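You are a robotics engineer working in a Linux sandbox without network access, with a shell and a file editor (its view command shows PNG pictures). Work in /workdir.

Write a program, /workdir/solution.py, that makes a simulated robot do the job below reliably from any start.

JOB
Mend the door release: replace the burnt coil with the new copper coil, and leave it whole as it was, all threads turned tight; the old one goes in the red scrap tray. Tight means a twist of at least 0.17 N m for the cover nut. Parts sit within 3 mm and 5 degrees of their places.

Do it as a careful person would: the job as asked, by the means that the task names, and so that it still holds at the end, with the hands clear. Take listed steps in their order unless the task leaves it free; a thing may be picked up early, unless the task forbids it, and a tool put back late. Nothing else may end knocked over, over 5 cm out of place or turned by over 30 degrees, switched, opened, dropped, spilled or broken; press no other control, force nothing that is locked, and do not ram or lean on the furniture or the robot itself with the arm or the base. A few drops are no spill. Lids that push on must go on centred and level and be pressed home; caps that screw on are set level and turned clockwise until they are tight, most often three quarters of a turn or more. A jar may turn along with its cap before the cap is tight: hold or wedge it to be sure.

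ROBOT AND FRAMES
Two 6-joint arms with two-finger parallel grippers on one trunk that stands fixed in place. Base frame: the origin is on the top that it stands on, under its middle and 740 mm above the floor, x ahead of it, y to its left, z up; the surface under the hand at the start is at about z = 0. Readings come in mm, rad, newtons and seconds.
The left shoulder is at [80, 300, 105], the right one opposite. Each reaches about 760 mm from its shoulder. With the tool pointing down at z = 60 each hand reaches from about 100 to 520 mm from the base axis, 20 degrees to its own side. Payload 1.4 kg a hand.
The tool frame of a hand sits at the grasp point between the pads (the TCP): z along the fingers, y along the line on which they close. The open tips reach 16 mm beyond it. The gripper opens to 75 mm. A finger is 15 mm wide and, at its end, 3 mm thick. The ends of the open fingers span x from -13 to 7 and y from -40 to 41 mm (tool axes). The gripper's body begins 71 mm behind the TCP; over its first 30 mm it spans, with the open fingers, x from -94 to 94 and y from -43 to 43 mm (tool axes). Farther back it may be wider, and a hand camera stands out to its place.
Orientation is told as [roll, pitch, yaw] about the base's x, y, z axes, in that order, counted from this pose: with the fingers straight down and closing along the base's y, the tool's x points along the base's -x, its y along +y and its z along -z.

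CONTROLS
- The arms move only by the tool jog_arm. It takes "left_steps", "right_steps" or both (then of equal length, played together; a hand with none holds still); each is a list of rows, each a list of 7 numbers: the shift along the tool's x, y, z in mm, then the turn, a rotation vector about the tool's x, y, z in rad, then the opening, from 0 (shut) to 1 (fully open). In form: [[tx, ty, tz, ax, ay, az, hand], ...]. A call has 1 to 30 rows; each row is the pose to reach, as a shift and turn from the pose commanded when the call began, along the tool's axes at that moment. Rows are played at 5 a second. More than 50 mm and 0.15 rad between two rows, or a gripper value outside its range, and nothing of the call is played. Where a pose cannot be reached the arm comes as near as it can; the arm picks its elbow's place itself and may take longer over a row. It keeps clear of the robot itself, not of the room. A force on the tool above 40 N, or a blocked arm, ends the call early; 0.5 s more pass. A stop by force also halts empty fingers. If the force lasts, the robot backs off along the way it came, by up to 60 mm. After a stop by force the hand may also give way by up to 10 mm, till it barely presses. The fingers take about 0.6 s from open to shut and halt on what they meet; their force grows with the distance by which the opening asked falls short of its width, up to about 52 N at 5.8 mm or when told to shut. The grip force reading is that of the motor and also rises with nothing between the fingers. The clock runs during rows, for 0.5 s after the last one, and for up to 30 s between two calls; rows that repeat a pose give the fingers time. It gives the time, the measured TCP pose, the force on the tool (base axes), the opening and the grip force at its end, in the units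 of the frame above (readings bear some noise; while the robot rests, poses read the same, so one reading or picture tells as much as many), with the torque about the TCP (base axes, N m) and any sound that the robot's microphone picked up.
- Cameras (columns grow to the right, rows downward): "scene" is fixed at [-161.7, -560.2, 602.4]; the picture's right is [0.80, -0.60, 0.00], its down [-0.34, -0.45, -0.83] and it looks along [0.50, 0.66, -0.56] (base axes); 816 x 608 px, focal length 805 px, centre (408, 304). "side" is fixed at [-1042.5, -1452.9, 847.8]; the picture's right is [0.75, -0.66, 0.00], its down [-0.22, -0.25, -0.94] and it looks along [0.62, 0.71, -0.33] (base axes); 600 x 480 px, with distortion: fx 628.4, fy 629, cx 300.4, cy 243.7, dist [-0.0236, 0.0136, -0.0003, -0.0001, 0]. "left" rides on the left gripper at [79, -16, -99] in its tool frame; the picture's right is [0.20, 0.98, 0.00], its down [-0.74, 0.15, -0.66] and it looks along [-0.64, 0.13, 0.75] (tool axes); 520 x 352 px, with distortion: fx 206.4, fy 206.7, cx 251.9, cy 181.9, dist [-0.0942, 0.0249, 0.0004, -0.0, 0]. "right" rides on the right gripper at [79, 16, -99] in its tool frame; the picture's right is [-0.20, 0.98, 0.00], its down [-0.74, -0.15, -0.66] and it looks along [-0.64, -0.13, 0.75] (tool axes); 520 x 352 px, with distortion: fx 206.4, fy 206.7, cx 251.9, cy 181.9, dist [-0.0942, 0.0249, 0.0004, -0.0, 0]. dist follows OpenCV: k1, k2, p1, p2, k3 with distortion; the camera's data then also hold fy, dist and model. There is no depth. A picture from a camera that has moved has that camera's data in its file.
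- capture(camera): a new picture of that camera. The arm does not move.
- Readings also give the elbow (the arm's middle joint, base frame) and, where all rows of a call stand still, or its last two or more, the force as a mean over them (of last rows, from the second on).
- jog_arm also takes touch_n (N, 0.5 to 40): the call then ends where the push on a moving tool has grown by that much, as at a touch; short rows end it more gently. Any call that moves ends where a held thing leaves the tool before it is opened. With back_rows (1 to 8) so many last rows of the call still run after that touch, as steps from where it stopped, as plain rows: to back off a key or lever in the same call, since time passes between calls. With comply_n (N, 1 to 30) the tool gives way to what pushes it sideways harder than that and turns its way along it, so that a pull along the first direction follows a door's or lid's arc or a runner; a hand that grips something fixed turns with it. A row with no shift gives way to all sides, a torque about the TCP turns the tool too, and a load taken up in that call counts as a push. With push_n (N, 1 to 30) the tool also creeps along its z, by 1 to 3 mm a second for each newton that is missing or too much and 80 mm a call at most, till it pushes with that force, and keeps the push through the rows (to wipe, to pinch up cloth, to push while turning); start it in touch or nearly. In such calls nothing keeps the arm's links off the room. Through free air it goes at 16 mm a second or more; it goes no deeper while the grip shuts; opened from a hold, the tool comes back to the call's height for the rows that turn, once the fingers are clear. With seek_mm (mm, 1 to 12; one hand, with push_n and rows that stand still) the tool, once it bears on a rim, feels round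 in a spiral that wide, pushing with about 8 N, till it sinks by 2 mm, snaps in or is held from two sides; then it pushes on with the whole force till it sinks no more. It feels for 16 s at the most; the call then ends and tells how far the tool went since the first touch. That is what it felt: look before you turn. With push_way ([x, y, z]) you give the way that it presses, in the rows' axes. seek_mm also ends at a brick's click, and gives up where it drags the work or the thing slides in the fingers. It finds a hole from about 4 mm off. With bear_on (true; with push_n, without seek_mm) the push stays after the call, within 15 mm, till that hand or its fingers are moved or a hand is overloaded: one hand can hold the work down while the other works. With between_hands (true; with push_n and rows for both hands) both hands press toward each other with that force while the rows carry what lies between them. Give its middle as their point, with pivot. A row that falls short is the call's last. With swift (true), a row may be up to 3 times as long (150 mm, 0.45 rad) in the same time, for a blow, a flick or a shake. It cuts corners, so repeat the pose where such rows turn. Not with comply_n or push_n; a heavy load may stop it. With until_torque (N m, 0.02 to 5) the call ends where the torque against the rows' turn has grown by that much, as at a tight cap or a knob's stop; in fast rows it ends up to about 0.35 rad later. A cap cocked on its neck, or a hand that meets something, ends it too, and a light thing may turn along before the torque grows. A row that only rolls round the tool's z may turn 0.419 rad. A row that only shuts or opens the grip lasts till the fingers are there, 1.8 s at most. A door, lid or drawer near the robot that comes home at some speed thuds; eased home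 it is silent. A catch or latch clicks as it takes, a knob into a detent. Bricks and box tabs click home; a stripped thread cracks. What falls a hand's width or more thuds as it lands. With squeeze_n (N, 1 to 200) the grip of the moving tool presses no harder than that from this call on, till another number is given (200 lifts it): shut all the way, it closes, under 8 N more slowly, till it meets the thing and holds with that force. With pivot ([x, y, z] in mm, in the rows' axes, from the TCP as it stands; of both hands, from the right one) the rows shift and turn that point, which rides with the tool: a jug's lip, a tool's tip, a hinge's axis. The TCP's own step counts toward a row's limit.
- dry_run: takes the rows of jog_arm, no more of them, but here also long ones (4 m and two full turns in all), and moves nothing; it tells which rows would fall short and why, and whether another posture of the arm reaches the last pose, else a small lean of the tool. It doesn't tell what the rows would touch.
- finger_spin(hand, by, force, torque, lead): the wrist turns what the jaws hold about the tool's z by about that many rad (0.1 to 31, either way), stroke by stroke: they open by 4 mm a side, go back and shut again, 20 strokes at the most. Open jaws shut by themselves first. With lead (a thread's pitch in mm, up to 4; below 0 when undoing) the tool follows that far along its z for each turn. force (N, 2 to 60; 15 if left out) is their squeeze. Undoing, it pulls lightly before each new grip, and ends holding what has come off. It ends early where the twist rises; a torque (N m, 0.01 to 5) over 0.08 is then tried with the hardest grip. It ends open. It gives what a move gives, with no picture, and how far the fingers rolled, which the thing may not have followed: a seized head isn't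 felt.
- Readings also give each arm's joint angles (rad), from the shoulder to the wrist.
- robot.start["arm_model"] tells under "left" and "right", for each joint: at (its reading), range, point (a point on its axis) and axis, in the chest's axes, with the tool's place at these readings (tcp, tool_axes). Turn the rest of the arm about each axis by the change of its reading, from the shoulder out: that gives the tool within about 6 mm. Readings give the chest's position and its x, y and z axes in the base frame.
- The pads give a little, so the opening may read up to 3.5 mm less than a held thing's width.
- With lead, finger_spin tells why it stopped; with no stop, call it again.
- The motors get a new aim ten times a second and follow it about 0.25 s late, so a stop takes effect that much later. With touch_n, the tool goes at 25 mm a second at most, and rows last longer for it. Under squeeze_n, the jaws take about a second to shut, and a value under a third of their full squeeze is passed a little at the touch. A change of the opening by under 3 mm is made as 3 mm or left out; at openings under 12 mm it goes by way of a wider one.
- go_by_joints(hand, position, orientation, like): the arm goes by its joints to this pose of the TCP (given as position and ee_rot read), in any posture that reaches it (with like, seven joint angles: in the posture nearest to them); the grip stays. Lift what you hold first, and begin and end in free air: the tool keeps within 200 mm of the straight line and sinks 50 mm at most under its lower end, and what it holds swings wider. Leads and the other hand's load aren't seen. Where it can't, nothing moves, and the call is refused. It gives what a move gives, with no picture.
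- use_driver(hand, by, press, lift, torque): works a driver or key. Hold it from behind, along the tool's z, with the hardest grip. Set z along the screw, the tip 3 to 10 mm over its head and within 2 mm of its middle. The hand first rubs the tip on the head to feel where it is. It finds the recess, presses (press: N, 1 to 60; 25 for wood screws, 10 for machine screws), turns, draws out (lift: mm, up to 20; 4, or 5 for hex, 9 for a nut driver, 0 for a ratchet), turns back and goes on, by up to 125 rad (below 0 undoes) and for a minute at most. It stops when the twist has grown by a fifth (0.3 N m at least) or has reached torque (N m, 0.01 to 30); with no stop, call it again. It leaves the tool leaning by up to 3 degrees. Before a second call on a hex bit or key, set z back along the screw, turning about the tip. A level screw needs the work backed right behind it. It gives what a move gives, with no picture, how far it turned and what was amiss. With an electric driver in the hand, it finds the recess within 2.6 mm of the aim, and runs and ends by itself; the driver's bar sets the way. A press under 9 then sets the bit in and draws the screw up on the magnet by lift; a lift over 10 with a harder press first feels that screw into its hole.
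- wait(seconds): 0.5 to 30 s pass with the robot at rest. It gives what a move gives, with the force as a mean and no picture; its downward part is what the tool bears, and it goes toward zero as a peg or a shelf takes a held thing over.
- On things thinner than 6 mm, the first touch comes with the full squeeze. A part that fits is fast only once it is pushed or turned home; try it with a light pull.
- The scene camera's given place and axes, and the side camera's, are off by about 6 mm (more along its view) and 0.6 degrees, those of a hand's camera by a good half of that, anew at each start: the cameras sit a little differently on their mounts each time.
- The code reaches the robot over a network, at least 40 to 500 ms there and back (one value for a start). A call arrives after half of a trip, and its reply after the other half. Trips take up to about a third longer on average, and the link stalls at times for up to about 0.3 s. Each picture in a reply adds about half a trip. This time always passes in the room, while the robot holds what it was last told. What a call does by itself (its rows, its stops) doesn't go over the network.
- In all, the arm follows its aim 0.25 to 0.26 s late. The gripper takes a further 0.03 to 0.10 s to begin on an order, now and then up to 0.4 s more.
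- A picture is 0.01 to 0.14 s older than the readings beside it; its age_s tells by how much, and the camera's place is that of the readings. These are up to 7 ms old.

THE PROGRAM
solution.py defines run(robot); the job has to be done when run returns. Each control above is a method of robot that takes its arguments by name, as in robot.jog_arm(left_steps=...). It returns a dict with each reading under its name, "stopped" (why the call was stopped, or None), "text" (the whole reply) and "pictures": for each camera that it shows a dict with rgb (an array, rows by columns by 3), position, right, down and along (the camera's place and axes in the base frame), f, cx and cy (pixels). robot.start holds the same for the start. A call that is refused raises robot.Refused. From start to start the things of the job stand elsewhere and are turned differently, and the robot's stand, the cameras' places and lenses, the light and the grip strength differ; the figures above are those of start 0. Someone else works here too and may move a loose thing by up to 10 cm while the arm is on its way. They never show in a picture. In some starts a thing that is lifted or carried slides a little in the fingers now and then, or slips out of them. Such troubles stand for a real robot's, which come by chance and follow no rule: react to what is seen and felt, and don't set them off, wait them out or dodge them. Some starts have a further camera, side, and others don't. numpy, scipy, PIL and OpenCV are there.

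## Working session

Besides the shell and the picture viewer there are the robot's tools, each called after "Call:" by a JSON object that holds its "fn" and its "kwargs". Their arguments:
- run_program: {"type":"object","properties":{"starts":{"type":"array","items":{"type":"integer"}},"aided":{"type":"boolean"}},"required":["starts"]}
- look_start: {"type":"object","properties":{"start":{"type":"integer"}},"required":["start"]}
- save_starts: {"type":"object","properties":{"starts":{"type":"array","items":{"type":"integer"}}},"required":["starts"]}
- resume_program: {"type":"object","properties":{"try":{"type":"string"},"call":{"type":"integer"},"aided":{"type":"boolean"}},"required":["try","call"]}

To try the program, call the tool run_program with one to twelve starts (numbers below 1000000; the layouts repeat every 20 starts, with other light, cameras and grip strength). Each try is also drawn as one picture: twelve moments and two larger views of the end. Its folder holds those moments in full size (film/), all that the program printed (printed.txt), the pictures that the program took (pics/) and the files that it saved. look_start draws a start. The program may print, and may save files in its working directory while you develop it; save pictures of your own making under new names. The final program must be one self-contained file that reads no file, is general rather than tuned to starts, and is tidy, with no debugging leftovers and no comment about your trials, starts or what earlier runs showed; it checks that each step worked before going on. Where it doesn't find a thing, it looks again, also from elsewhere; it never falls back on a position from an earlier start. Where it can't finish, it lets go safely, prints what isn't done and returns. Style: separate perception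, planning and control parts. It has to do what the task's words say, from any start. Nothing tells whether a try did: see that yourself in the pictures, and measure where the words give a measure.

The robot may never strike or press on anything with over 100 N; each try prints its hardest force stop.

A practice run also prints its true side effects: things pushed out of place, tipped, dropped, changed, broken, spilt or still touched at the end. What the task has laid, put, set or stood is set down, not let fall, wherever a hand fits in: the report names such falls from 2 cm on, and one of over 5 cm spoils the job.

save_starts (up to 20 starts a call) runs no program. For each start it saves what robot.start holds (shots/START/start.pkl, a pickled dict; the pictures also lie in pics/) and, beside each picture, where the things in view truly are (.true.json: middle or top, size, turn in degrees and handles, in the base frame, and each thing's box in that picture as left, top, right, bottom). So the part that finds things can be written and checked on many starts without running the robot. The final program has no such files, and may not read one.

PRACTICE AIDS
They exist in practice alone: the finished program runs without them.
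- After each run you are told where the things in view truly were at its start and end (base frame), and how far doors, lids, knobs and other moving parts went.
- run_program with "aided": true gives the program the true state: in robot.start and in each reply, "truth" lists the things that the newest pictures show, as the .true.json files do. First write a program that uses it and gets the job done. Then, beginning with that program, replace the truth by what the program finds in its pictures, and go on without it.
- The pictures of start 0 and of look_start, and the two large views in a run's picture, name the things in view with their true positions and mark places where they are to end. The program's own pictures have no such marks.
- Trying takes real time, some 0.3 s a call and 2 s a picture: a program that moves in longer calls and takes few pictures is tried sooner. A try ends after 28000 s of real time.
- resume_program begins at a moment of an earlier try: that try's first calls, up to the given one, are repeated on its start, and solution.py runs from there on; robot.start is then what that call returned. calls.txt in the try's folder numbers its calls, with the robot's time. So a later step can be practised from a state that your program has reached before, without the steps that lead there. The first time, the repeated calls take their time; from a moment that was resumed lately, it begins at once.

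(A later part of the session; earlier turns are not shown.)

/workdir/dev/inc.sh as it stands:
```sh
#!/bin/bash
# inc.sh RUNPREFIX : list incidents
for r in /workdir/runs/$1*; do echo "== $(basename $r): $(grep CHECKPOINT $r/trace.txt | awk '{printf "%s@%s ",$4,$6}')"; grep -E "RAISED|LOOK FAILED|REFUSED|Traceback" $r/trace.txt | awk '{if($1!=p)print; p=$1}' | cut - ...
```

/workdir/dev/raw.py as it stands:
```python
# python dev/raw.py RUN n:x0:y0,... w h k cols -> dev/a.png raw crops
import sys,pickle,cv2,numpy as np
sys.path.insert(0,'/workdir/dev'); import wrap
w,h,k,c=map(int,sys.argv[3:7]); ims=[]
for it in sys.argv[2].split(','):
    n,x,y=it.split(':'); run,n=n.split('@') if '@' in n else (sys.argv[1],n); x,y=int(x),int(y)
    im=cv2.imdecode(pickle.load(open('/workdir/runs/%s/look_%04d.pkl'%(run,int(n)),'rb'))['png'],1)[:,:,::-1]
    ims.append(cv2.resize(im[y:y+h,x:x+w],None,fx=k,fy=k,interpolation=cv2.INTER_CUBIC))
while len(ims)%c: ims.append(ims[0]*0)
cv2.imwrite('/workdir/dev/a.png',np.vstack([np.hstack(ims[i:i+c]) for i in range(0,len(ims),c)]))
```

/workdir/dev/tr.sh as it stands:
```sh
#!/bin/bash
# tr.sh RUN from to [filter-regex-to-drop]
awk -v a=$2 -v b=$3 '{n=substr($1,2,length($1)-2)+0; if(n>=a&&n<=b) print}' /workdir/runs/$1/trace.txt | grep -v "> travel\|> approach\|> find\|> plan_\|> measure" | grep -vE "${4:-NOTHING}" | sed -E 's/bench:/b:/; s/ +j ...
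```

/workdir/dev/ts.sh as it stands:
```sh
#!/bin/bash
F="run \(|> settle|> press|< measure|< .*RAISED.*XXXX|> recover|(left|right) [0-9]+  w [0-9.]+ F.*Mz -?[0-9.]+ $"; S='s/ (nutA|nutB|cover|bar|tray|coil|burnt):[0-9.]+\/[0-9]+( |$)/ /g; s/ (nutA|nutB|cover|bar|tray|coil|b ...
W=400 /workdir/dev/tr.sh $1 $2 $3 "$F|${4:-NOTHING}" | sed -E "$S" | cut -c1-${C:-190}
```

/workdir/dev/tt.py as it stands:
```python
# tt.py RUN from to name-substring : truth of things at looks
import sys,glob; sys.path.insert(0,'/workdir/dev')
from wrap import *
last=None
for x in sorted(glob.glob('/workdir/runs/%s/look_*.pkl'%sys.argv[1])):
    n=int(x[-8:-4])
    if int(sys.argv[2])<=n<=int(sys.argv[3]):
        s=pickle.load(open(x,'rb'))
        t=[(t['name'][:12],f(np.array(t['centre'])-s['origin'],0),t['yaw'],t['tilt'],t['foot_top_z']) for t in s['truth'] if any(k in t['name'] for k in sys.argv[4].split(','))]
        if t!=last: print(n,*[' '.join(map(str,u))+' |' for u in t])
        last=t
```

Call:
{"fn": "run_program", "kwargs": {"starts": [40,44,46,51,52,53], "aided": true}}

```text
start 40: the program ran to its end; ended at 1950 s after 743 calls; force stops 0; side effects: none; picture: runs/025_start40/film.png
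truly, at the start (base frame, mm): copper coil middle [308.0, 304.0, 22.0], turned 171.0 degrees; release cover middle [335.0, 10.0, 41.0], turned -90.0 degrees; cover nut middle [335.0, 42.0, 70.0], turned -90.0 degrees; cover nut middle [335.0, -22.0, 70.0], turned -90.0 degrees; red scrap tray top [355.0, -265.0, 12.0], turned -90.0 degrees; red scrap tray middle [355.0, -265.0, 22.0], turned -90.0 degrees; orange t-shirt middle [617.0, 433.0, 44.0], its own corners (two of the hem, then the upper outer ends) [[523.0, 425.0, 4.0], [627.0, 452.0, 2.0], [536.0, 304.0, 12.0], [548.0, 492.0, 1.0]], the middle of its top edge [727.0, 401.0, 4.0], 12% lying open; yellow duster middle [617.0, -422.0, 21.0], its own corners [[702.0, -378.0, 1.0], [663.0, -466.0, 1.0], [667.0, -451.0, 3.0], [561.0, -332.0, 1.0]], 22% lying open; release body middle [335.0, -20.0, 40.0], turned -90.0 degrees; repair board middle [355.0, 0.0, 8.0], turned -90.0 degrees; release leaflet middle [635.0, 37.0, 133.0], turned -90.0 degrees
truly, at the end (base frame, mm): copper coil middle [335.0, 10.0, 34.0], turned 89.0 degrees; release cover middle [335.0, 10.0, 41.0], turned -90.0 degrees; cover nut middle [335.0, 42.0, 70.0], turned -52.0 degrees; cover nut middle [420.0, -30.0, 16.0], turned 69.0 degrees; burnt coil middle [359.0, -267.0, 26.0], turned 180.0 degrees; red scrap tray top [355.0, -265.0, 12.0], turned -90.0 degrees; red scrap tray middle [355.0, -265.0, 22.0], turned -90.0 degrees; release body middle [335.0, -20.0, 40.0], turned -90.0 degrees; repair board middle [355.0, 0.0, 8.0], turned -90.0 degrees; orange t-shirt middle [617.0, 433.0, 44.0], its own corners (two of the hem, then the upper outer ends) [[523.0, 425.0, 4.0], [627.0, 452.0, 2.0], [536.0, 304.0, 12.0], [548.0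, 492.0, 1.0]], the middle of its top edge [727.0, 401.0, 4.0], 12% lying open; yellow duster middle [617.0, -422.0, 21.0], its own corners [[702.0, -378.0, 1.0], [663.0, -466.0, 1.0], [667.0, -451.0, 3.0], [561.0, -332.0, 1.0]], 22% lying open
Trying again: the cover nut slipped out of the left hand.
Trying again: the cover slipped out of the right hand.
Trying again: the retainer bar slipped out of the left hand.
Trying again: the retainer bar is not where it was.
Trying again: the cover nut is not where it was.
Trying again: the nut has not caught its thread.
Trying again: the nut has not caught its thread.
Trying again: the cover nut slipped out of the right hand.
Trying again: the nut has not caught its thread.
Trying again: the nut has not caught its thread.
Trying again: the nut has not caught its thread.
Trying again: the nut has not caught its thread.
Trying again: the nut has not caught its thread.
Trying again: the nut has not caught its thread.
STOPPED at step 13 screw a cover nut on tight it went wrong too often
FAILED calls 743 looks 241 t 1950.0 real 2537

start 44: the program ran to its end; ended at 1344 s after 540 calls; force stops 0; side effects: none; picture: runs/025_start44/film.png
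truly, at the start (base frame, mm): copper coil middle [402.0, 213.0, 22.0], turned 16.0 degrees; release cover middle [285.0, 60.0, 41.0], turned -90.0 degrees; cover nut middle [285.0, 92.0, 70.0], turned -90.0 degrees; cover nut middle [285.0, 28.0, 70.0], turned -90.0 degrees; red scrap tray top [305.0, -215.0, 12.0], turned -90.0 degrees; red scrap tray middle [305.0, -215.0, 22.0], turned -90.0 degrees; yellow duster middle [567.0, -372.0, 21.0], its own corners [[652.0, -328.0, 1.0], [613.0, -416.0, 1.0], [617.0, -401.0, 3.0], [511.0, -282.0, 1.0]], 22% lying open; release leaflet middle [560.0, 101.0, 133.0], turned -89.0 degrees; orange t-shirt middle [567.0, 483.0, 44.0], its own corners (two of the hem, then the upper outer ends) [[473.0, 475.0, 4.0], [577.0, 502.0, 2.0], [486.0, 354.0, 12.0], [498.0, 542.0, 1.0]], the middle of its top edge [677.0, 451.0, 4.0], 12% lying open; repair board middle [305.0, 50.0, 8.0], turned -90.0 degrees; release body middle [285.0, 30.0, 40.0], turned -90.0 degrees
truly, at the end (base frame, mm): copper coil middle [285.0, 56.0, 34.0], turned -90.0 degrees; release cover middle [285.0, 55.0, 41.0], turned -92.0 degrees; cover nut middle [290.0, 143.0, 16.0], turned -62.0 degrees; cover nut middle [343.0, -49.0, 16.0], turned 52.0 degrees; burnt coil middle [304.0, -220.0, 25.0], turned 177.0 degrees; red scrap tray top [305.0, -218.0, 12.0], turned -90.0 degrees; red scrap tray middle [305.0, -218.0, 22.0], turned -90.0 degrees; repair board middle [305.0, 47.0, 8.0], turned -90.0 degrees; yellow duster middle [567.0, -372.0, 21.0], its own corners [[652.0, -328.0, 1.0], [613.0, -416.0, 1.0], [617.0, -401.0, 3.0], [511.0, -282.0, 1.0]], 22% lying open; release body middle [285.0, 26.0, 40.0], turned -90.0 degrees; orange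 t-shirt middle [567.0, 483.0, 44.0], its own corners (two of the hem, then the upper outer ends) [[473.0, 475.0, 4.0], [577.0, 502.0, 2.0], [486.0, 354.0, 12.0], [498.0, 542.0, 1.0]], the middle of its top edge [677.0, 451.0, 4.0], 12% lying open; release leaflet middle [560.0, 101.0, 133.0], turned -89.0 degrees
Trying again: the cover nut slipped out of the left hand.
Trying again: the cover nut slipped out of the left hand.
Trying again: the cover slipped out of the left hand.
Trying again: the retainer bar slipped out of the left hand.
Trying again: the cover nut is not where it was.
Trying again: the burnt coil slipped out of the right hand.
Trying again: the retainer bar slipped out of the left hand.
Trying again: the left hand does not settle at the cover nut.
Trying again: the left hand does not settle at the cover nut.
Trying again: the left hand does not settle at the cover nut.
Trying again: the left hand does not settle at the cover nut.
Trying again: the left hand does not settle at the cover nut.
Trying again: the left hand does not settle at the cover nut.
Trying again: the left hand does not settle at the cover nut.
Trying again: the left hand does not settle at the cover nut.
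Trying again: the left hand does not settle at the cover nut.
Trying again: the left hand does not settle at the cover nut.
STOPPED at step 12 screw a cover nut on tight it went wrong too often
FAILED calls 540 looks 192 t 1344.2 real 1856

start 46: the program ran to its end; ended at 1138 s after 325 calls; force stops 0; side effects: none; picture: runs/025_start46/film.png
truly, at the start (base frame, mm): copper coil middle [288.0, 269.0, 22.0], turned -109.0 degrees; release cover middle [335.0, 10.0, 41.0], turned -90.0 degrees; cover nut middle [335.0, 42.0, 70.0], turned -90.0 degrees; cover nut middle [335.0, -22.0, 70.0], turned -90.0 degrees; red scrap tray top [355.0, -265.0, 12.0], turned -90.0 degrees; red scrap tray middle [355.0, -265.0, 22.0], turned -90.0 degrees; yellow duster middle [617.0, -422.0, 21.0], its own corners [[702.0, -378.0, 1.0], [663.0, -466.0, 1.0], [667.0, -451.0, 3.0], [561.0, -332.0, 1.0]], 22% lying open; orange t-shirt middle [617.0, 433.0, 44.0], its own corners (two of the hem, then the upper outer ends) [[523.0, 425.0, 4.0], [627.0, 452.0, 2.0], [536.0, 304.0, 12.0], [548.0, 492.0, 1.0]], the middle of its top edge [727.0, 401.0, 4.0], 12% lying open; release body middle [335.0, -20.0, 40.0], turned -90.0 degrees; repair board middle [355.0, 0.0, 8.0], turned -90.0 degrees; release leaflet middle [621.0, 20.0, 133.0], turned -94.0 degrees; panel kit board middle [282.0, 155.0, -186.0], turned -90.0 degrees
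truly, at the end (base frame, mm): copper coil middle [288.0, 269.0, 22.0], turned -109.0 degrees; coil retainer middle [268.0, 66.0, 13.0], turned -90.0 degrees; release cover middle [457.0, -26.0, 29.0], turned -90.0 degrees; cover nut middle [338.0, 114.0, 16.0], turned 65.0 degrees; cover nut middle [256.0, -19.0, 16.0], turned 63.0 degrees; burnt coil middle [285.0, -2.0, 22.0], turned -80.0 degrees; red scrap tray top [355.0, -265.0, 12.0], turned -90.0 degrees; red scrap tray middle [355.0, -265.0, 22.0], turned -90.0 degrees; release body middle [335.0, -20.0, 40.0], turned -90.0 degrees; repair board middle [355.0, 0.0, 8.0], turned -90.0 degrees; yellow duster middle [617.0, -422.0, 21.0], its own corners [[702.0, -378.0, 1.0], [663.0, -466.0, 1.0], [667.0, -451.0, 3.0], [561.0, -332.0, 1.0]], 22% lying open; panel kit board middle [282.0, 155.0, -186.0], turned -90.0 degrees; orange t-shirt middle [617.0, 433.0, 44.0], its own corners (two of the hem, then the upper outer ends) [[523.0, 425.0, 4.0], [627.0, 452.0, 2.0], [536.0, 304.0, 12.0], [548.0, 492.0, 1.0]], the middle of its top edge [727.0, 401.0, 4.0], 12% lying open
Trying again: the cover slipped out of the right hand.
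Trying again: the jaws do not have the retainer bar squarely.
Trying again: the burnt coil slipped out of the right hand.
Trying again: the burnt coil is not where it was.
Trying again: the burnt coil is not where it was.
Trying again: the burnt coil is not where it was.
Trying again: the burnt coil is not where it was.
Trying again: the burnt coil is not where it was.
Trying again: the burnt coil is not where it was.
Trying again: the burnt coil is not where it was.
Trying again: the burnt coil is not where it was.
Trying again: the burnt coil is not where it was.
STOPPED at step 8 put the burnt coil in the scrap tray it went wrong too often
FAILED calls 325 looks 84 t 1138.0 real 1492

start 51: the program ran to its end; ended at 1446 s after 572 calls; force stops 0; side effects: none; picture: runs/025_start51/film.png
truly, at the start (base frame, mm): copper coil middle [329.0, 367.0, 22.0], turned 131.0 degrees; release cover middle [285.0, 60.0, 41.0], turned -90.0 degrees; cover nut middle [285.0, 92.0, 70.0], turned -90.0 degrees; cover nut middle [285.0, 28.0, 70.0], turned -90.0 degrees; red scrap tray top [305.0, -215.0, 12.0], turned -90.0 degrees; red scrap tray middle [305.0, -215.0, 22.0], turned -90.0 degrees; yellow duster middle [567.0, -372.0, 21.0], its own corners [[652.0, -328.0, 1.0], [613.0, -416.0, 1.0], [617.0, -401.0, 3.0], [511.0, -282.0, 1.0]], 22% lying open; orange t-shirt middle [567.0, 483.0, 44.0], its own corners (two of the hem, then the upper outer ends) [[473.0, 475.0, 4.0], [577.0, 502.0, 2.0], [486.0, 354.0, 12.0], [498.0, 542.0, 1.0]], the middle of its top edge [677.0, 451.0, 4.0], 12% lying open; repair board middle [305.0, 50.0, 8.0], turned -90.0 degrees; release leaflet middle [565.0, 34.0, 133.0], turned -90.0 degrees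; release body middle [285.0, 30.0, 40.0], turned -90.0 degrees; brown postal box back wall middle [404.0, -365.0, -193.0], turned to -0.0 degrees (shut 90.0, open 0.0); brown postal box lid middle [505.0, -365.0, -193.0], turned to 0.0 degrees (shut 90.0, open 0.0); brown postal box right lid wing middle [508.0, -470.0, -193.0], turned to 0.0 degrees (shut 90.0, open 0.0); brown postal box lid flap middle [601.0, -365.0, -193.0], turned to 0.0 degrees (shut 90.0, open 0.0)
truly, at the end (base frame, mm): copper coil middle [285.0, 61.0, 34.0], turned 90.0 degrees; release cover middle [284.0, 60.0, 41.0], turned -90.0 degrees; cover nut middle [286.0, 92.0, 70.0], turned 66.0 degrees; cover nut middle [285.0, 28.0, 70.0], turned -20.0 degrees; burnt coil middle [310.0, -214.0, 26.0], turned -179.0 degrees; red scrap tray top [305.0, -215.0, 12.0], turned -90.0 degrees; red scrap tray middle [305.0, -215.0, 22.0], turned -90.0 degrees; repair board middle [305.0, 50.0, 8.0], turned -90.0 degrees; release body middle [285.0, 30.0, 40.0], turned -90.0 degrees; yellow duster middle [567.0, -372.0, 21.0], its own corners [[652.0, -328.0, 1.0], [613.0, -416.0, 1.0], [617.0, -401.0, 3.0], [511.0, -282.0, 1.0]], 22% lying open; orange t-shirt middle [567.0, 483.0, 44.0], its own corners (two of the hem, then the upper outer ends) [[473.0, 475.0, 4.0], [577.0, 502.0, 2.0], [486.0, 354.0, 12.0], [498.0, 542.0, 1.0]], the middle of its top edge [677.0, 451.0, 4.0], 12% lying open; brown postal box back wall middle [404.0, -365.0, -193.0], turned to -0.0 degrees (shut 90.0, open 0.0); release leaflet middle [565.0, 34.0, 133.0], turned -90.0 degrees; brown postal box lid middle [505.0, -365.0, -193.0], turned to 0.0 degrees (shut 90.0, open 0.0)
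truly, parts that move: brown postal box back wall turns from 90 (shut) to 0 (open) degrees: -0 at the start, -0 to -0 on the way, -0 at the end; brown postal box lid turns from 90 (shut) to 0 (open) degrees: 0 at the start, 0 to 0 on the way, 0 at the end; brown postal box right lid wing turns from 90 (shut) to 0 (open) degrees: 0 at the start, 0 to 0 on the way, 0 at the end; brown postal box lid flap turns from 90 (shut) to 0 (open) degrees: 0 at the start, 0 to 0 on the way, 0 at the end
Trying again: the new coil is not where it was.
Trying again: the cover is not where it was.
Trying again: the cover nut slipped out of the left hand.
OK calls 572 looks 156 t 1446.2 real 2006

start 52: the program ran to its end; ended at 1342 s after 611 calls; force stops 0; side effects: none; picture: runs/025_start52/film.png
truly, at the start (base frame, mm): copper coil middle [258.0, 182.0, 22.0], turned -66.0 degrees; release cover middle [235.0, -90.0, 41.0], turned -90.0 degrees; cover nut middle [235.0, -58.0, 70.0], turned -90.0 degrees; cover nut middle [235.0, -122.0, 70.0], turned -90.0 degrees; red scrap tray top [255.0, -365.0, 12.0], turned -90.0 degrees; orange t-shirt middle [516.0, 333.0, 43.0], its own corners (two of the hem, then the upper outer ends) [[423.0, 325.0, 3.0], [527.0, 352.0, 2.0], [437.0, 204.0, 12.0], [448.0, 392.0, 1.0]], the middle of its top edge [627.0, 301.0, 4.0], 12% lying open; red scrap tray middle [255.0, -365.0, 22.0], turned -90.0 degrees; release leaflet middle [523.0, -86.0, 133.0], turned -89.0 degrees; release body middle [235.0, -120.0, 40.0], turned -90.0 degrees; repair board middle [255.0, -100.0, 8.0], turned -90.0 degrees; yellow duster middle [517.0, -522.0, 21.0], its own corners [[602.0, -478.0, 1.0], [563.0, -566.0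, 1.0], [567.0, -551.0, 3.0], [461.0, -432.0, 1.0]], 22% lying open
truly, at the end (base frame, mm): copper coil middle [235.0, -90.0, 34.0], turned -91.0 degrees; release cover middle [236.0, -91.0, 41.0], turned -90.0 degrees; cover nut middle [201.0, 11.0, 16.0], turned -152.0 degrees; cover nut middle [155.0, -132.0, 16.0], turned 120.0 degrees; burnt coil middle [255.0, -367.0, 26.0], turned 178.0 degrees; red scrap tray top [255.0, -365.0, 12.0], turned -90.0 degrees; red scrap tray middle [255.0, -365.0, 22.0], turned -90.0 degrees; release body middle [235.0, -120.0, 40.0], turned -90.0 degrees; orange t-shirt middle [516.0, 333.0, 43.0], its own corners (two of the hem, then the upper outer ends) [[423.0, 325.0, 3.0], [527.0, 352.0, 2.0], [437.0, 204.0, 12.0], [448.0, 392.0, 1.0]], the middle of its top edge [627.0, 301.0, 4.0], 12% lying open; repair board middle [255.0, -100.0, 8.0], turned -90.0 degrees; yellow duster middle [517.0, -522.0, 21.0], its own corners [[602.0, -478.0, 1.0], [563.0, -566.0, 1.0], [567.0, -551.0, 3.0], [461.0, -432.0, 1.0]], 22% lying open; release leaflet middle [523.0, -86.0, 133.0], turned -89.0 degrees
Trying again: the cover nut slipped out of the right hand.
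Trying again: the nut has not caught its thread.
Trying again: the nut has not caught its thread.
Trying again: the nut has not caught its thread.
Trying again: the nut has not caught its thread.
Trying again: the nut has not caught its thread.
Trying again: the nut has not caught its thread.
Trying again: the nut has not caught its thread.
Trying again: the nut has not caught its thread.
Trying again: the nut has not caught its thread.
STOPPED at step 12 screw a cover nut on tight it went wrong too often
FAILED calls 611 looks 204 t 1342.3 real 1840

start 53: the program ran to its end; ended at 1782 s after 743 calls; force stops 0; side effects: none; picture: runs/025_start53/film.png
truly, at the start (base frame, mm): copper coil middle [452.0, -12.0, 22.0], turned 99.0 degrees; release cover middle [335.0, -90.0, 41.0], turned -90.0 degrees; cover nut middle [335.0, -58.0, 70.0], turned -90.0 degrees; cover nut middle [335.0, -122.0, 70.0], turned -90.0 degrees; red scrap tray top [355.0, -365.0, 12.0], turned -90.0 degrees; red scrap tray middle [355.0, -365.0, 22.0], turned -90.0 degrees; release body middle [335.0, -120.0, 40.0], turned -90.0 degrees; repair board middle [355.0, -100.0, 8.0], turned -90.0 degrees; orange t-shirt middle [617.0, 333.0, 44.0], its own corners (two of the hem, then the upper outer ends) [[523.0, 325.0, 4.0], [627.0, 352.0, 2.0], [536.0, 204.0, 12.0], [548.0, 392.0, 1.0]], the middle of its top edge [727.0, 301.0, 4.0], 12% lying open; release leaflet middle [629.0, -100.0, 133.0], turned -90.0 degrees; yellow duster middle [617.0, -522.0, 21.0], its own corners [[702.0, -478.0, 1.0], [663.0, -566.0, 1.0], [667.0, -551.0, 3.0], [561.0, -432.0, 1.0]], 22% lying open
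truly, at the end (base frame, mm): copper coil middle [335.0, -90.0, 34.0], turned -90.0 degrees; coil retainer middle [334.0, -91.0, 53.0], turned -90.0 degrees; release cover middle [334.0, -92.0, 41.0], turned -90.0 degrees; cover nut middle [422.0, -60.0, 16.0], turned 160.0 degrees; cover nut middle [250.0, -130.0, 16.0], turned 49.0 degrees; burnt coil middle [358.0, -365.0, 25.0], turned 179.0 degrees; red scrap tray top [355.0, -365.0, 12.0], turned -90.0 degrees; red scrap tray middle [355.0, -365.0, 22.0], turned -90.0 degrees; release body middle [335.0, -121.0, 40.0], turned -90.0 degrees; repair board middle [355.0, -100.0, 8.0], turned -90.0 degrees; orange t-shirt middle [617.0, 333.0, 44.0], its own corners (two of the hem, then the upper outer ends) [[523.0, 325.0, 4.0], [627.0, 352.0, 2.0], [536.0, 204.0, 12.0], [548.0, 392.0, 1.0]], the middle of its top edge [727.0, 301.0, 4.0], 12% lying open; yellow duster middle [617.0, -522.0, 21.0], its own corners [[702.0, -478.0, 1.0], [663.0, -566.0, 1.0], [667.0, -551.0, 3.0], [561.0, -432.0, 1.0]], 22% lying open; release leaflet middle [629.0, -100.0, 133.0], turned -90.0 degrees
Trying again: the left arm fell short of a pose.
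Trying again: the left arm fell short of a pose.
Trying again: the cover nut slipped out of the right hand.
Trying again: the retainer bar slipped out of the right hand.
Trying again: the burnt coil slipped out of the right hand.
Trying again: the burnt coil is not where it was.
Trying again: the burnt coil is not where it was.
Trying again: the new coil slipped out of the right hand.
Trying again: the cover slipped out of the right hand.
Trying again: the cover nut slipped out of the right hand.
Trying again: the nut has not caught its thread.
Trying again: the nut has not caught its thread.
Trying again: the right hand does not settle at the cover nut.
Trying again: the cover nut has slid in the fingers.
Trying again: the nut has not caught its thread.
Trying again: the nut has not caught its thread.
Trying again: the nut has not caught its thread.
Trying again: the nut has not caught its thread.
Trying again: the right hand does not settle at the cover nut.
STOPPED at step 12 screw a cover nut on tight it went wrong too often
FAILED calls 743 looks 258 t 1781.7 real 2307
```

```bash
cd /workdir; dev/inc.sh 025 | cut -c1-200 | grep -vE "^\[[0-9]+\] < (travel|settle)" | head -120; grep INJECT runs/025*/trace.txt | cut -c10-120
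```

```text
== 025_start40: 0@0 1@7 2@14 3@14 4@14 5@102 6@185 7@218 8@235 9@251 10@274 11@334 12@364 13@461 
[511] < start_nut RAISED the nut has not caught its thread
[543] < start_nut RAISED the nut has not caught its thread
[589] < start_nut RAISED the nut has not caught its thread
[615] < start_nut RAISED the nut has not caught its thread
[645] < start_nut RAISED the nut has not caught its thread
[673] < start_nut RAISED the nut has not caught its thread
[703] < start_nut RAISED the nut has not caught its thread
[733] < start_nut RAISED the nut has not caught its thread
== 025_start44: 0@0 1@7 2@14 3@14 4@14 5@97 6@178 7@192 8@208 9@243 10@281 11@325 12@349 
[211] < pick RAISED the cover nut is not where it was
== 025_start46: 0@0 1@7 2@14 3@14 4@14 5@102 6@187 7@202 8@226 
[209] < pick RAISED the jaws do not have the retainer bar squarely
[248] < pick RAISED the burnt coil is not where it was
[256] < pick RAISED the burnt coil is not where it was
[265] < pick RAISED the burnt coil is not where it was
[278] < pick RAISED the burnt coil is not where it was
[287] < pick RAISED the burnt coil is not where it was
[296] < pick RAISED the burnt coil is not where it was
[305] < pick RAISED the burnt coil is not where it was
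[314] < pick RAISED the burnt coil is not where it was
[323] < pick RAISED the burnt coil is not where it was
== 025_start51: 0@0 1@7 2@14 3@14 4@14 5@98 6@181 7@197 8@212 9@232 10@304 11@324 12@347 13@448 14@567 
[235] < pick RAISED the new coil is not where it was
[326] < pick RAISED the cover is not where it was
== 025_start52: 0@0 1@7 2@14 3@14 4@14 5@97 6@180 7@197 8@212 9@227 10@252 11@275 12@301 
[360] < start_nut RAISED the nut has not caught its thread
[390] < start_nut RAISED the nut has not caught its thread
[420] < start_nut RAISED the nut has not caught its thread
[446] < start_nut RAISED the nut has not caught its thread
[488] < start_nut RAISED the nut has not caught its thread
[516] < start_nut RAISED the nut has not caught its thread
[544] < start_nut RAISED the nut has not caught its thread
[572] < start_nut RAISED the nut has not caught its thread
[600] < start_nut RAISED the nut has not caught its thread
== 025_start53: 0@0 1@21 2@28 3@28 4@28 5@111 6@210 7@227 8@241 9@302 10@355 11@377 12@413 
[256] < pick RAISED the burnt coil is not where it was
[278] < pick RAISED the burnt coil is not where it was
[472] < start_nut RAISED the nut has not caught its thread
[510] < start_nut RAISED the nut has not caught its thread
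[581] < insert RAISED the cover nut has slid in the fingers
[612] < start_nut RAISED the nut has not caught its thread
[642] < start_nut RAISED the nut has not caught its thread
[672] < start_nut RAISED the nut has not caught its thread
[712] < start_nut RAISED the nut has not caught its thread
start40/trace.txt:[177] INJECT drop cover nut at (67.2 -29.0 76.1)(-0.1 -0.1 62.9)
start40/trace.txt:[192] INJECT drop cover at (0.1 0.2 38.0)(0.3 -0.0 -89.9)
start40/trace.txt:[283] INJECT drop retainer bar at (0.0 -0.0 86.0)(0.0 0.0 -90.0)
start40/trace.txt:[544] INJECT drop cover nut at (50.7 -37.3 76.1)(-0.0 0.2 -72.4)
start44/trace.txt:[90] INJECT drop cover nut at (1.2 74.5 86.0)(0.1 -0.0 75.3)
start44/trace.txt:[171] INJECT drop cover nut at (83.7 -28.2 46.0)(0.0 0.0 65.0)
start44/trace.txt:[185] INJECT drop cover at (-56.6 149.6 38.3)(0.0 0.0 -90.2)
start44/trace.txt:[201] INJECT drop retainer bar at (-68.3 -4.5 31.4)(0.0 0.0 -90.0)
start44/trace.txt:[221] INJECT drop burnt coil at (13.3 -169.5 61.0)(0.7 1.5 -140.9)
start44/trace.txt:[270] INJECT bias (0.1 -2.5)
start44/trace.txt:[288] INJECT drop retainer bar at (-43.3 3.0 68.0)(0.8 -0.1 -86.7)
start44/trace.txt:[304] INJECT bias (-2.5 0.5)
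start44/trace.txt:[336] INJECT bias (1.3 2.2)
start46/trace.txt:[194] INJECT drop cover at (64.3 -41.7 69.0)(0.5 0.6 -90.0)
start46/trace.txt:[232] INJECT drop burnt coil at (-0.4 -0.2 65.0)(0.4 0.0 -90.3)
start51/trace.txt:[459] INJECT drop cover nut at (14.4 -31.5 86.0)(0.0 -0.0 -83.4)
start52/trace.txt:[308] INJECT drop cover nut at (-0.0 32.0 86.0)(0.0 0.0 90.0)
start53/trace.txt:[188] INJECT drop cover nut at (-32.1 -30.0 86.0)(-0.2 -0.0 147.2)
start53/trace.txt:[234] INJECT drop retainer bar at (-91.6 54.8 22.0)(0.0 0.0 -90.1)
start53/trace.txt:[246] INJECT drop burnt coil at (1.5 -0.2 72.1)(0.9 0.0 -90.1)
start53/trace.txt:[309] INJECT drop new coil at (45.0 29.5 68.1)(0.4 0.2 -154.1)
start53/trace.txt:[386] INJECT drop cover at (80.2 -44.2 60.9)(-0.4 0.0 -91.0)
start53/trace.txt:[422] INJECT drop cover nut at (0.0 32.0 86.0)(0.0 0.0 90.0)
```

```bash
cd /workdir; C=230 dev/ts.sh 025_start52 301 392 | head -110; python3 dev/tt.py 025_start52 301 392 nut
```

```text
[301] look (0.7 -1.0 92.3)(-0.7 -0.3 90.3)  b:0.93/64 
[301] CHECKPOINT step 12 call 301
[301] STEP 12 screw a cover nut on tight
[301] < plan_turning <right -1.11 2.99>
[301] > start_nut  right nutA -1.11
[301] < plan_pick <0.13 right (0.0 0.0 19.5)(0.0 0.0 -60.0) 44.70>
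[301] > pick  nutA right (0.0 0.0 19.5)(0.0 0.0 -60.0) 44.70
[302] right 9  w 44.4 F [2.3, 5.0, 2.1] Mz -0.08 
[303] look (-78.1 12.3 85.5)(0.4 0.5 112.4)  b:0.81/118 
[304] right 12  w 44.4 F [-2.7, 0.4, 2.8] Mz -0.09 
[305] look (-79.4 15.9 26.0)(-0.0 0.2 113.1)  b:0.78/86 
[306] right 4 {'squeeze_n': 200} w 21.6 F [-1.7, 1.0, -0.3] Mz -0.06 
[307] right 7  w 21.6 F [-0.8, 2.0, -3.0] Mz 0.0 
[308] look (-78.5 18.6 42.8)(-0.5 -0.3 113.1)  b:0.83/92 nutA:0.81/15HELD(1.3 -0.0 -17.9)(0.0 -0.4 0.0)at(-78.9 19.9 24.9)(-0.5 -0.7 113.1)err(-0.9 0.8 -0.1)tilt1 
[308] > insert  right nutA (0.0 32.0 62.0)(0.0 0.0 90.0)
[308] INJECT drop cover nut at (-0.0 32.0 86.0)(0.0 0.0 90.0)
[309] right 14  w 0.0 F [-4.2, -6.8, -4.3] Mz 0.13 
[309] < travel RAISED the cover nut slipped out of the right hand
[309] < insert RAISED the cover nut slipped out of the right hand
[309] < start_nut RAISED the cover nut slipped out of the right hand
[310] right 4  w 20.8 F [-2.3, -1.8, -2.1] Mz 0.01 
[311] right 6  w 20.8 F [-2.2, -2.1, -1.1] Mz -0.05 
[312] right 18  w 74.8 F [4.3, 5.5, 2.8] Mz 0.11 
[313] look (0.9 31.5 136.5)(0.5 -0.3 0.5)  b:0.86/240 burnt:0.70/77err(0.1 -1.6 -0.4) 
[313] > seek_fallen  right  nutA 
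[313] > locate  nutA 
[313] < locate ev42 q0.92 (3.9 124.9 7.4)up(0.38 0.38 0.84)
[313] > rest  right
[314] right 18  w 74.8 F [-5.7, 3.1, -4.8] Mz -0.13 
[315] left 20  w 74.8 F [-3.6, 8.5, -3.0] Mz -0.09 
[316] look (0.6 123.8 73.3)(-0.2 0.0 -56.3)  b:0.88/103 nutA:0.00/32err(25.8 -75.1 -1.8)tilt180 
[316] > locate  nutA  
[316] < locate ev-2 q0.44 (-1.0 128.7 8.9)up(0.02 0.78 0.63)
[316] > rest  left
[317] left 20  w 74.8 F [-6.2, -2.0, -5.0] Mz 0.07 
[318] right 17  w 74.8 F [-3.6, -6.8, -4.0] Mz 0.12 
[319] look (-30.6 -0.7 135.9)(0.1 0.1 -0.1)  b:0.88/163 burnt:0.72/69err(0.2 -1.8 -0.4) 
[319] > seek_fallen  right  nutA 
[319] > locate  nutA 
[319] < locate ev0 q0.00 (-81.0 -41.0 8.0)up(0.00 0.00 1.00)
[320] right 10  w 74.8 F [-9.0, -4.8, -5.2] Mz -0.11 
[321] look (71.4 1.9 137.3)(0.4 -0.4 0.1)  b:0.92/138 burnt:0.82/49err(-0.1 -2.0 -0.4) 
[321] > seek_fallen  right  nutA 
[321] > locate  nutA 
[321] < locate ev0 q0.00 (172.8 87.2 11.9)up(0.00 1.00 0.00)
[321] > rest  right
[322] right 17  w 74.8 F [6.7, 1.0, 3.9] Mz -0.1 
[323] left 16  w 74.8 F [-2.8, 6.1, -4.3] Mz -0.06 
[324] look (-31.5 218.4 134.4)(-0.2 0.3 0.2)  b:0.81/138 
[324] > seek_fallen  left  nutA 
[324] > locate  nutA 
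[324] < locate ev38 q0.92 (-20.4 197.0 6.9)up(0.45 -0.04 0.89)
[325] left 14  w 74.8 F [1.6, 0.6, 3.5] Mz 0.07 
[326] look (-21.5 197.7 72.6)(0.1 0.1 -56.9)  b:0.95/56 nutA:0.91/31err(-0.7 1.4 0.2)tilt180
[326] > locate  nutA  
[326] < locate ev92 q0.92 (-23.4 196.8 7.9)up(0.29 -0.18 0.94)
[326] < plan_turning <left -3.23 0.87>
[326] > start_nut  left nutA -3.23
[326] < plan_pick <6.38 left (3.7 -2.3 19.5)(-0.0 19.8 -32.1) 44.70>
[326] < plan_pick <6.38 left (3.7 -2.3 19.5)(-0.0 19.8 -32.1) 44.70>
[326] > pick  nutA left (3.7 -2.3 19.5)(-0.0 19.8 -32.1) 44.70
[327] left 9  w 44.8 F [-1.4, -1.1, 2.7] Mz -0.08 
[328] look (-26.0 197.9 36.7)(-0.0 0.6 -34.6)  b:0.93/40 nutA:0.92/34err(-1.3 1.7 -0.8)tilt180
[329] left 9  w 44.8 F [-2.0, -1.2, 4.4] Mz 0.07 
[330] look (-28.3 198.7 27.6)(3.8 -5.6 -33.0)  b:0.93/37 nutA:0.70/30err(-1.1 1.5 -1.4)tilt180
[331] left 4 {'squeeze_n': 200} w 20.8 F [-1.3, -0.7, 1.0] Mz 0.04 
[332] left 8  w 20.8 F [0.6, -0.1, -4.7] Mz -0.03 
[333] look (-28.4 198.5 49.8)(4.0 -5.7 -33.0)  b:0.95/54 nutA:0.68/17HELD(4.6 0.0 -21.7)(-0.0 -20.1 -0.0)at(-21.9 196.2 28.7)(4.1 -25.7 -33.8)err(-0.1 0.6 -3.1)tilt176
[333] > park  nutA 
[333] < plan_parking (-21.5 197.0 8.0)(0.0 0.0 -33.0)
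[334] left 9  w 20.8 F [-6.2, 4.6, -0.7] Mz 0.08 
[335] look (-15.8 193.9 46.2)(0.0 19.1 -33.4)  b:0.92/43 nutA:0.73/16HELD(4.8 0.1 -21.9)(-0.1 -20.2 -0.0)at(-18.0 195.5 24.0)(-0.1 -1.2 -33.4)err(-2.1 2.6 -3.0)tilt158
[335] > put_down  left nutA (-21.5 197.0 8.0)(0.0 0.0 -33.0)
[336] left 3  w 20.8 F [-0.3, -1.2, 2.9] Mz -0.12 
[337] left 7  w 20.8 F [1.9, -1.7, 8.5] Mz -0.11 
[338] look (-19.2 195.4 29.9)(0.2 20.2 -33.0)  b:0.93/38 nutA:0.72/16HELD(4.9 0.1 -22.0)(-0.1 -20.4 -0.0)at(-21.7 197.2 7.5)(0.2 -0.2 -33.1)err(-1.7 2.2 -3.5)tilt157
[339] left 4  w 41.6 F [0.0, -0.3, 0.3] Mz -0.01 
[340] left 8  w 41.6 F [-1.3, -0.5, -4.0] Mz 0.12 
[341] look (-11.7 188.8 53.6)(-0.2 19.8 -33.3)  b:0.94/45 
[341] < plan_pick <0.15 left (0.0 0.0 19.5)(0.0 0.0 -30.0) 44.70>
[341] > pick  nutA left (0.0 0.0 19.5)(0.0 0.0 -30.0) 44.70
[342] left 11  w 44.8 F [3.7, -4.7, 0.9] Mz 0.04 
[343] look (-23.9 199.5 53.1)(0.1 0.2 -62.9)  b:0.93/51 nutA:0.81/35err(-1.4 0.8 0.0)tilt180
[344] left 9  w 44.8 F [-1.4, -0.7, 4.0] Mz 0.07 
[345] look (-23.8 197.6 29.1)(0.5 -0.1 -63.2)  b:0.88/27 nutA:0.82/36err(-1.4 0.8 0.0)tilt180
[346] left 4 {'squeeze_n': 200} w 22.0 F [0.0, -1.7, 0.9] Mz 0.01 
[347] left 7  w 22.0 F [-0.9, 1.3, -4.8] Mz 0.03 
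[348] look (-23.7 198.3 44.2)(0.5 -0.2 -63.3)  b:0.94/43 nutA:0.70/17HELD(0.3 -0.1 -22.1)(0.1 0.2 0.0)at(-23.4 197.9 22.1)(0.6 0.0 -63.3)err(-0.5 0.9 -0.9)tilt180
[348] > insert  left nutA (0.0 32.0 62.0)(0.0 0.0 -90.0)
[349] left 14  w 22.0 F [-4.6, 13.0, -4.5] Mz 0.08 
[350] look (4.5 36.6 110.2)(0.2 0.1 -89.6)  b:0.86/134 nutA:0.66/15HELD(0.5 -0.2 -22.3)(0.1 0.4 0.0)at(4.4 36.2 87.8)(0.3 0.5 -89.6)err(0.4 1.1 -2.2)tilt180 
[351] left 8  w 22.0 F [2.9, -11.0, 2.5] Mz 0.06 
[352] look (-3.3 31.9 95.6)(-0.4 0.3 -90.6)  b:0.86/136 nutA:0.67/16HELD(0.5 -0.2 -22.5)(0.1 0.5 0.0)at(-3.7 31.4 73.1)(-0.4 0.7 -90.6)err(0.3 1.3 -1.9)tilt179 
[353] left 9  w 21.6 F [4.2, -13.1, 3.9] Mz 0.08 
[354] look (-0.2 32.9 93.6)(-0.5 0.1 -89.8)  b:0.87/135 nutA:0.70/17HELD(0.6 -0.2 -22.7)(0.1 0.6 0.0)at(-0.6 32.3 71.0)(-0.4 0.7 -89.8)err(-0.5 1.2 -2.0)tilt178 
[355] left 9  w 21.6 F [3.3, -12.5, 3.7] Mz 0.09 
[356] look (0.6 32.3 96.2)(0.1 -0.4 -90.1)  b:0.87/136 nutA:0.63/16HELD(0.6 -0.2 -22.8)(0.1 0.6 0.0)at(0.4 31.5 73.4)(0.2 0.2 -90.1)err(0.4 1.5 -2.6)tilt179 
[357] left 5  w 21.6 F [3.7, -12.1, 5.0] Mz 0.11 
[358] look (0.3 33.4 92.6)(0.2 -0.7 -90.1)  b:0.87/136 nutA:0.70/17HELD(0.7 -0.2 -22.8)(0.1 0.7 0.0)at(0.2 32.5 69.8)(0.2 0.0 -90.1)err(0.1 1.5 -2.2)tilt179 
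[358] > turn_nut  left nutA -1.65
[359] left 17  w 21.6 F [1.1, -7.8, 5.2] Mz 0.11 
[359] < turn_nut 0.00
[359] > comes_away left
[360] left 4  w 21.6 F [-2.0, 4.0, -4.1] Mz 0.0 
[360] < comes_away 1.00
[360] < start_nut RAISED the nut has not caught its thread
[361] left 7  w 21.6 F [-1.6, 6.0, -4.2] Mz 0.0 
[361] > park  nutA
[361] < plan_parking (-44.9 102.2 8.0)(0.0 0.0 175.6)
[362] left 10  w 21.6 F [3.6, -6.4, 1.6] Mz -0.09 
301 cover nut (-79 17 16) 91.0 0 [8.0, 24.0] | cover nut (-80 -42 16) 120.0 0 [8.0, 24.0] |
308 cover nut (-78 19 33) 91.0 1 [25.0, 41.0] | cover nut (-80 -42 16) 120.0 0 [8.0, 24.0] |
313 cover nut (0 121 16) -120.0 180 [8.0, 24.0] | cover nut (-80 -42 16) 120.0 0 [8.0, 24.0] |
316 cover nut (-25 197 16) -155.0 180 [8.0, 24.0] | cover nut (-80 -42 16) 120.0 0 [8.0, 24.0] |
333 cover nut (-25 197 39) -148.0 176 [30.0, 48.0] | cover nut (-80 -42 16) 120.0 0 [8.0, 24.0] |
335 cover nut (-16 193 35) -147.0 158 [22.0, 48.0] | cover nut (-80 -42 16) 120.0 0 [8.0, 24.0] |
338 cover nut (-20 195 19) -146.0 157 [6.0, 33.0] | cover nut (-80 -42 16) 120.0 0 [8.0, 24.0] |
341 cover nut (-23 197 16) -148.0 180 [8.0, 24.0] | cover nut (-80 -42 16) 120.0 0 [8.0, 24.0] |
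348 cover nut (-23 197 31) -148.0 180 [23.0, 39.0] | cover nut (-80 -42 16) 120.0 0 [8.0, 24.0] |
350 cover nut (4 35 98) -174.0 180 [90.0, 106.0] | cover nut (-80 -42 16) 120.0 0 [8.0, 24.0] |
352 cover nut (-4 30 83) -175.0 179 [75.0, 91.0] | cover nut (-80 -42 16) 120.0 0 [8.0, 24.0] |
354 cover nut (0 31 81) -173.0 178 [73.0, 90.0] | cover nut (-80 -42 16) 120.0 0 [8.0, 24.0] |
356 cover nut (0 30 84) -173.0 179 [75.0, 92.0] | cover nut (-80 -42 16) 120.0 0 [8.0, 24.0] |
358 cover nut (0 31 80) -173.0 179 [72.0, 88.0] | cover nut (-80 -42 16) 120.0 0 [8.0, 24.0] |
363 cover nut (-44 104 61) 93.0 179 [52.0, 69.0] | cover nut (-80 -42 16) 120.0 0 [8.0, 24.0] |
366 cover nut (-45 102 16) 93.0 179 [8.0, 24.0] | cover nut (-80 -42 16) 120.0 0 [8.0, 24.0] |
369 cover nut (-45 102 16) 93.0 180 [8.0, 24.0] | cover nut (-80 -42 16) 120.0 0 [8.0, 24.0] |
378 cover nut (-45 101 36) 95.0 180 [28.0, 44.0] | cover nut (-80 -42 16) 120.0 0 [8.0, 24.0] |
380 cover nut (2 32 98) 65.0 180 [89.0, 106.0] | cover nut (-80 -42 16) 120.0 0 [8.0, 24.0] |
382 cover nut (-4 29 81) 64.0 179 [72.0, 89.0] | cover nut (-80 -42 16) 120.0 0 [8.0, 24.0] |
384 cover nut (0 31 82) 65.0 179 [74.0, 91.0] | cover nut (-80 -42 16) 120.0 0 [8.0, 24.0] |
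386 cover nut (0 31 85) 65.0 179 [77.0, 93.0] | cover nut (-80 -42 16) 120.0 0 [8.0, 24.0] |
388 cover nut (0 31 80) 65.0 179 [72.0, 88.0] | cover nut (-80 -42 16) 120.0 0 [8.0, 24.0] |
```

```bash
cd /workdir; export OMP_NUM_THREADS=1; for s in 40 44 51 53; do echo == $s; python3 dev/tt.py 025_start$s 0 800 nut | awk -F'|' '{n=split($1,a," "); split($2,b," "); k=a[8] " " b[7]; t=int(a[8]/30) " " int(b[7]/30); if(t!=p) print; p=t}' | head -12; done; python3 dev/raw.py 025_start52 326:220:60,328:200:60,343:200:60,345:200:60,348:200:60,303:200:60,305:200:60,308:200:60 120 130 4 4
```

```text
== 40
3 cover nut (0 32 70) -90.0 0 [62.0, 78.0] | cover nut (0 -32 70) -90.0 0 [62.0, 78.0] |
183 cover nut (2 103 16) 93.0 0 [8.0, 24.0] | cover nut (83 -50 16) 62.0 180 [8.0, 24.0] |
482 cover nut (0 32 70) -52.0 0 [62.0, 78.0] | cover nut (84 -49 43) 62.0 179 [35.0, 52.0] |
490 cover nut (0 32 70) -52.0 0 [62.0, 78.0] | cover nut (86 -47 16) 17.0 180 [8.0, 24.0] |
499 cover nut (0 32 70) -52.0 0 [62.0, 78.0] | cover nut (88 -45 34) 17.0 179 [26.0, 43.0] |
507 cover nut (0 32 70) -52.0 0 [62.0, 78.0] | cover nut (-1 -32 88) -43.0 180 [79.0, 96.0] |
514 cover nut (0 32 70) -52.0 0 [62.0, 78.0] | cover nut (81 -29 51) -115.0 179 [43.0, 59.0] |
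520 cover nut (0 32 70) -52.0 0 [62.0, 78.0] | cover nut (86 -27 16) -115.0 180 [8.0, 24.0] |
533 cover nut (0 32 70) -52.0 0 [62.0, 78.0] | cover nut (-2 -32 99) -72.0 178 [91.0, 108.0] |
549 cover nut (0 32 70) -52.0 0 [62.0, 78.0] | cover nut (80 -29 16) -145.0 180 [8.0, 24.0] |
562 cover nut (0 32 70) -52.0 0 [62.0, 78.0] | cover nut (83 -27 39) -145.0 179 [30.0, 47.0] |
564 cover nut (0 32 70) -52.0 0 [62.0, 78.0] | cover nut (-82 -123 53) 174.0 145 [38.0, 68.0] |
== 44
3 cover nut (0 32 70) -90.0 0 [62.0, 78.0] | cover nut (0 -32 70) -90.0 0 [62.0, 78.0] |
95 cover nut (5 86 16) -62.0 180 [8.0, 24.0] | cover nut (1 -31 70) -90.0 0 [62.0, 78.0] |
== 51
3 cover nut (0 32 70) -90.0 0 [62.0, 78.0] | cover nut (0 -32 70) -90.0 0 [62.0, 78.0] |
== 53
3 cover nut (0 32 70) -90.0 0 [62.0, 78.0] | cover nut (0 -32 70) -90.0 0 [62.0, 78.0] |
204 cover nut (-35 102 16) 41.0 0 [8.0, 24.0] | cover nut (-81 -44 26) 54.0 32 [12.0, 41.0] |
210 cover nut (-35 102 16) 41.0 0 [8.0, 24.0] | cover nut (-85 -40 16) 49.0 0 [8.0, 24.0] |
427 cover nut (-13 78 16) -68.0 180 [8.0, 24.0] | cover nut (-85 -40 16) 49.0 0 [8.0, 24.0] |
444 cover nut (-7 110 37) -68.0 174 [28.0, 47.0] | cover nut (-85 -40 16) 49.0 0 [8.0, 24.0] |
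450 cover nut (-9 114 16) -67.0 180 [8.0, 24.0] | cover nut (-85 -40 16) 49.0 0 [8.0, 24.0] |
457 cover nut (-11 113 25) -67.0 179 [17.0, 33.0] | cover nut (-85 -40 16) 49.0 0 [8.0, 24.0] |
459 cover nut (-2 32 97) -34.0 180 [89.0, 105.0] | cover nut (-85 -40 16) 49.0 0 [8.0, 24.0] |
463 cover nut (-1 33 80) -35.0 179 [72.0, 88.0] | cover nut (-85 -40 16) 49.0 0 [8.0, 24.0] |
467 cover nut (0 32 85) -34.0 180 [77.0, 93.0] | cover nut (-85 -40 16) 49.0 0 [8.0, 24.0] |
469 cover nut (0 32 80) -34.0 179 [72.0, 88.0] | cover nut (-85 -40 16) 49.0 0 [8.0, 24.0] |
481 cover nut (85 18 16) 164.0 180 [8.0, 24.0] | cover nut (-85 -40 16) 49.0 0 [8.0, 24.0] |
```

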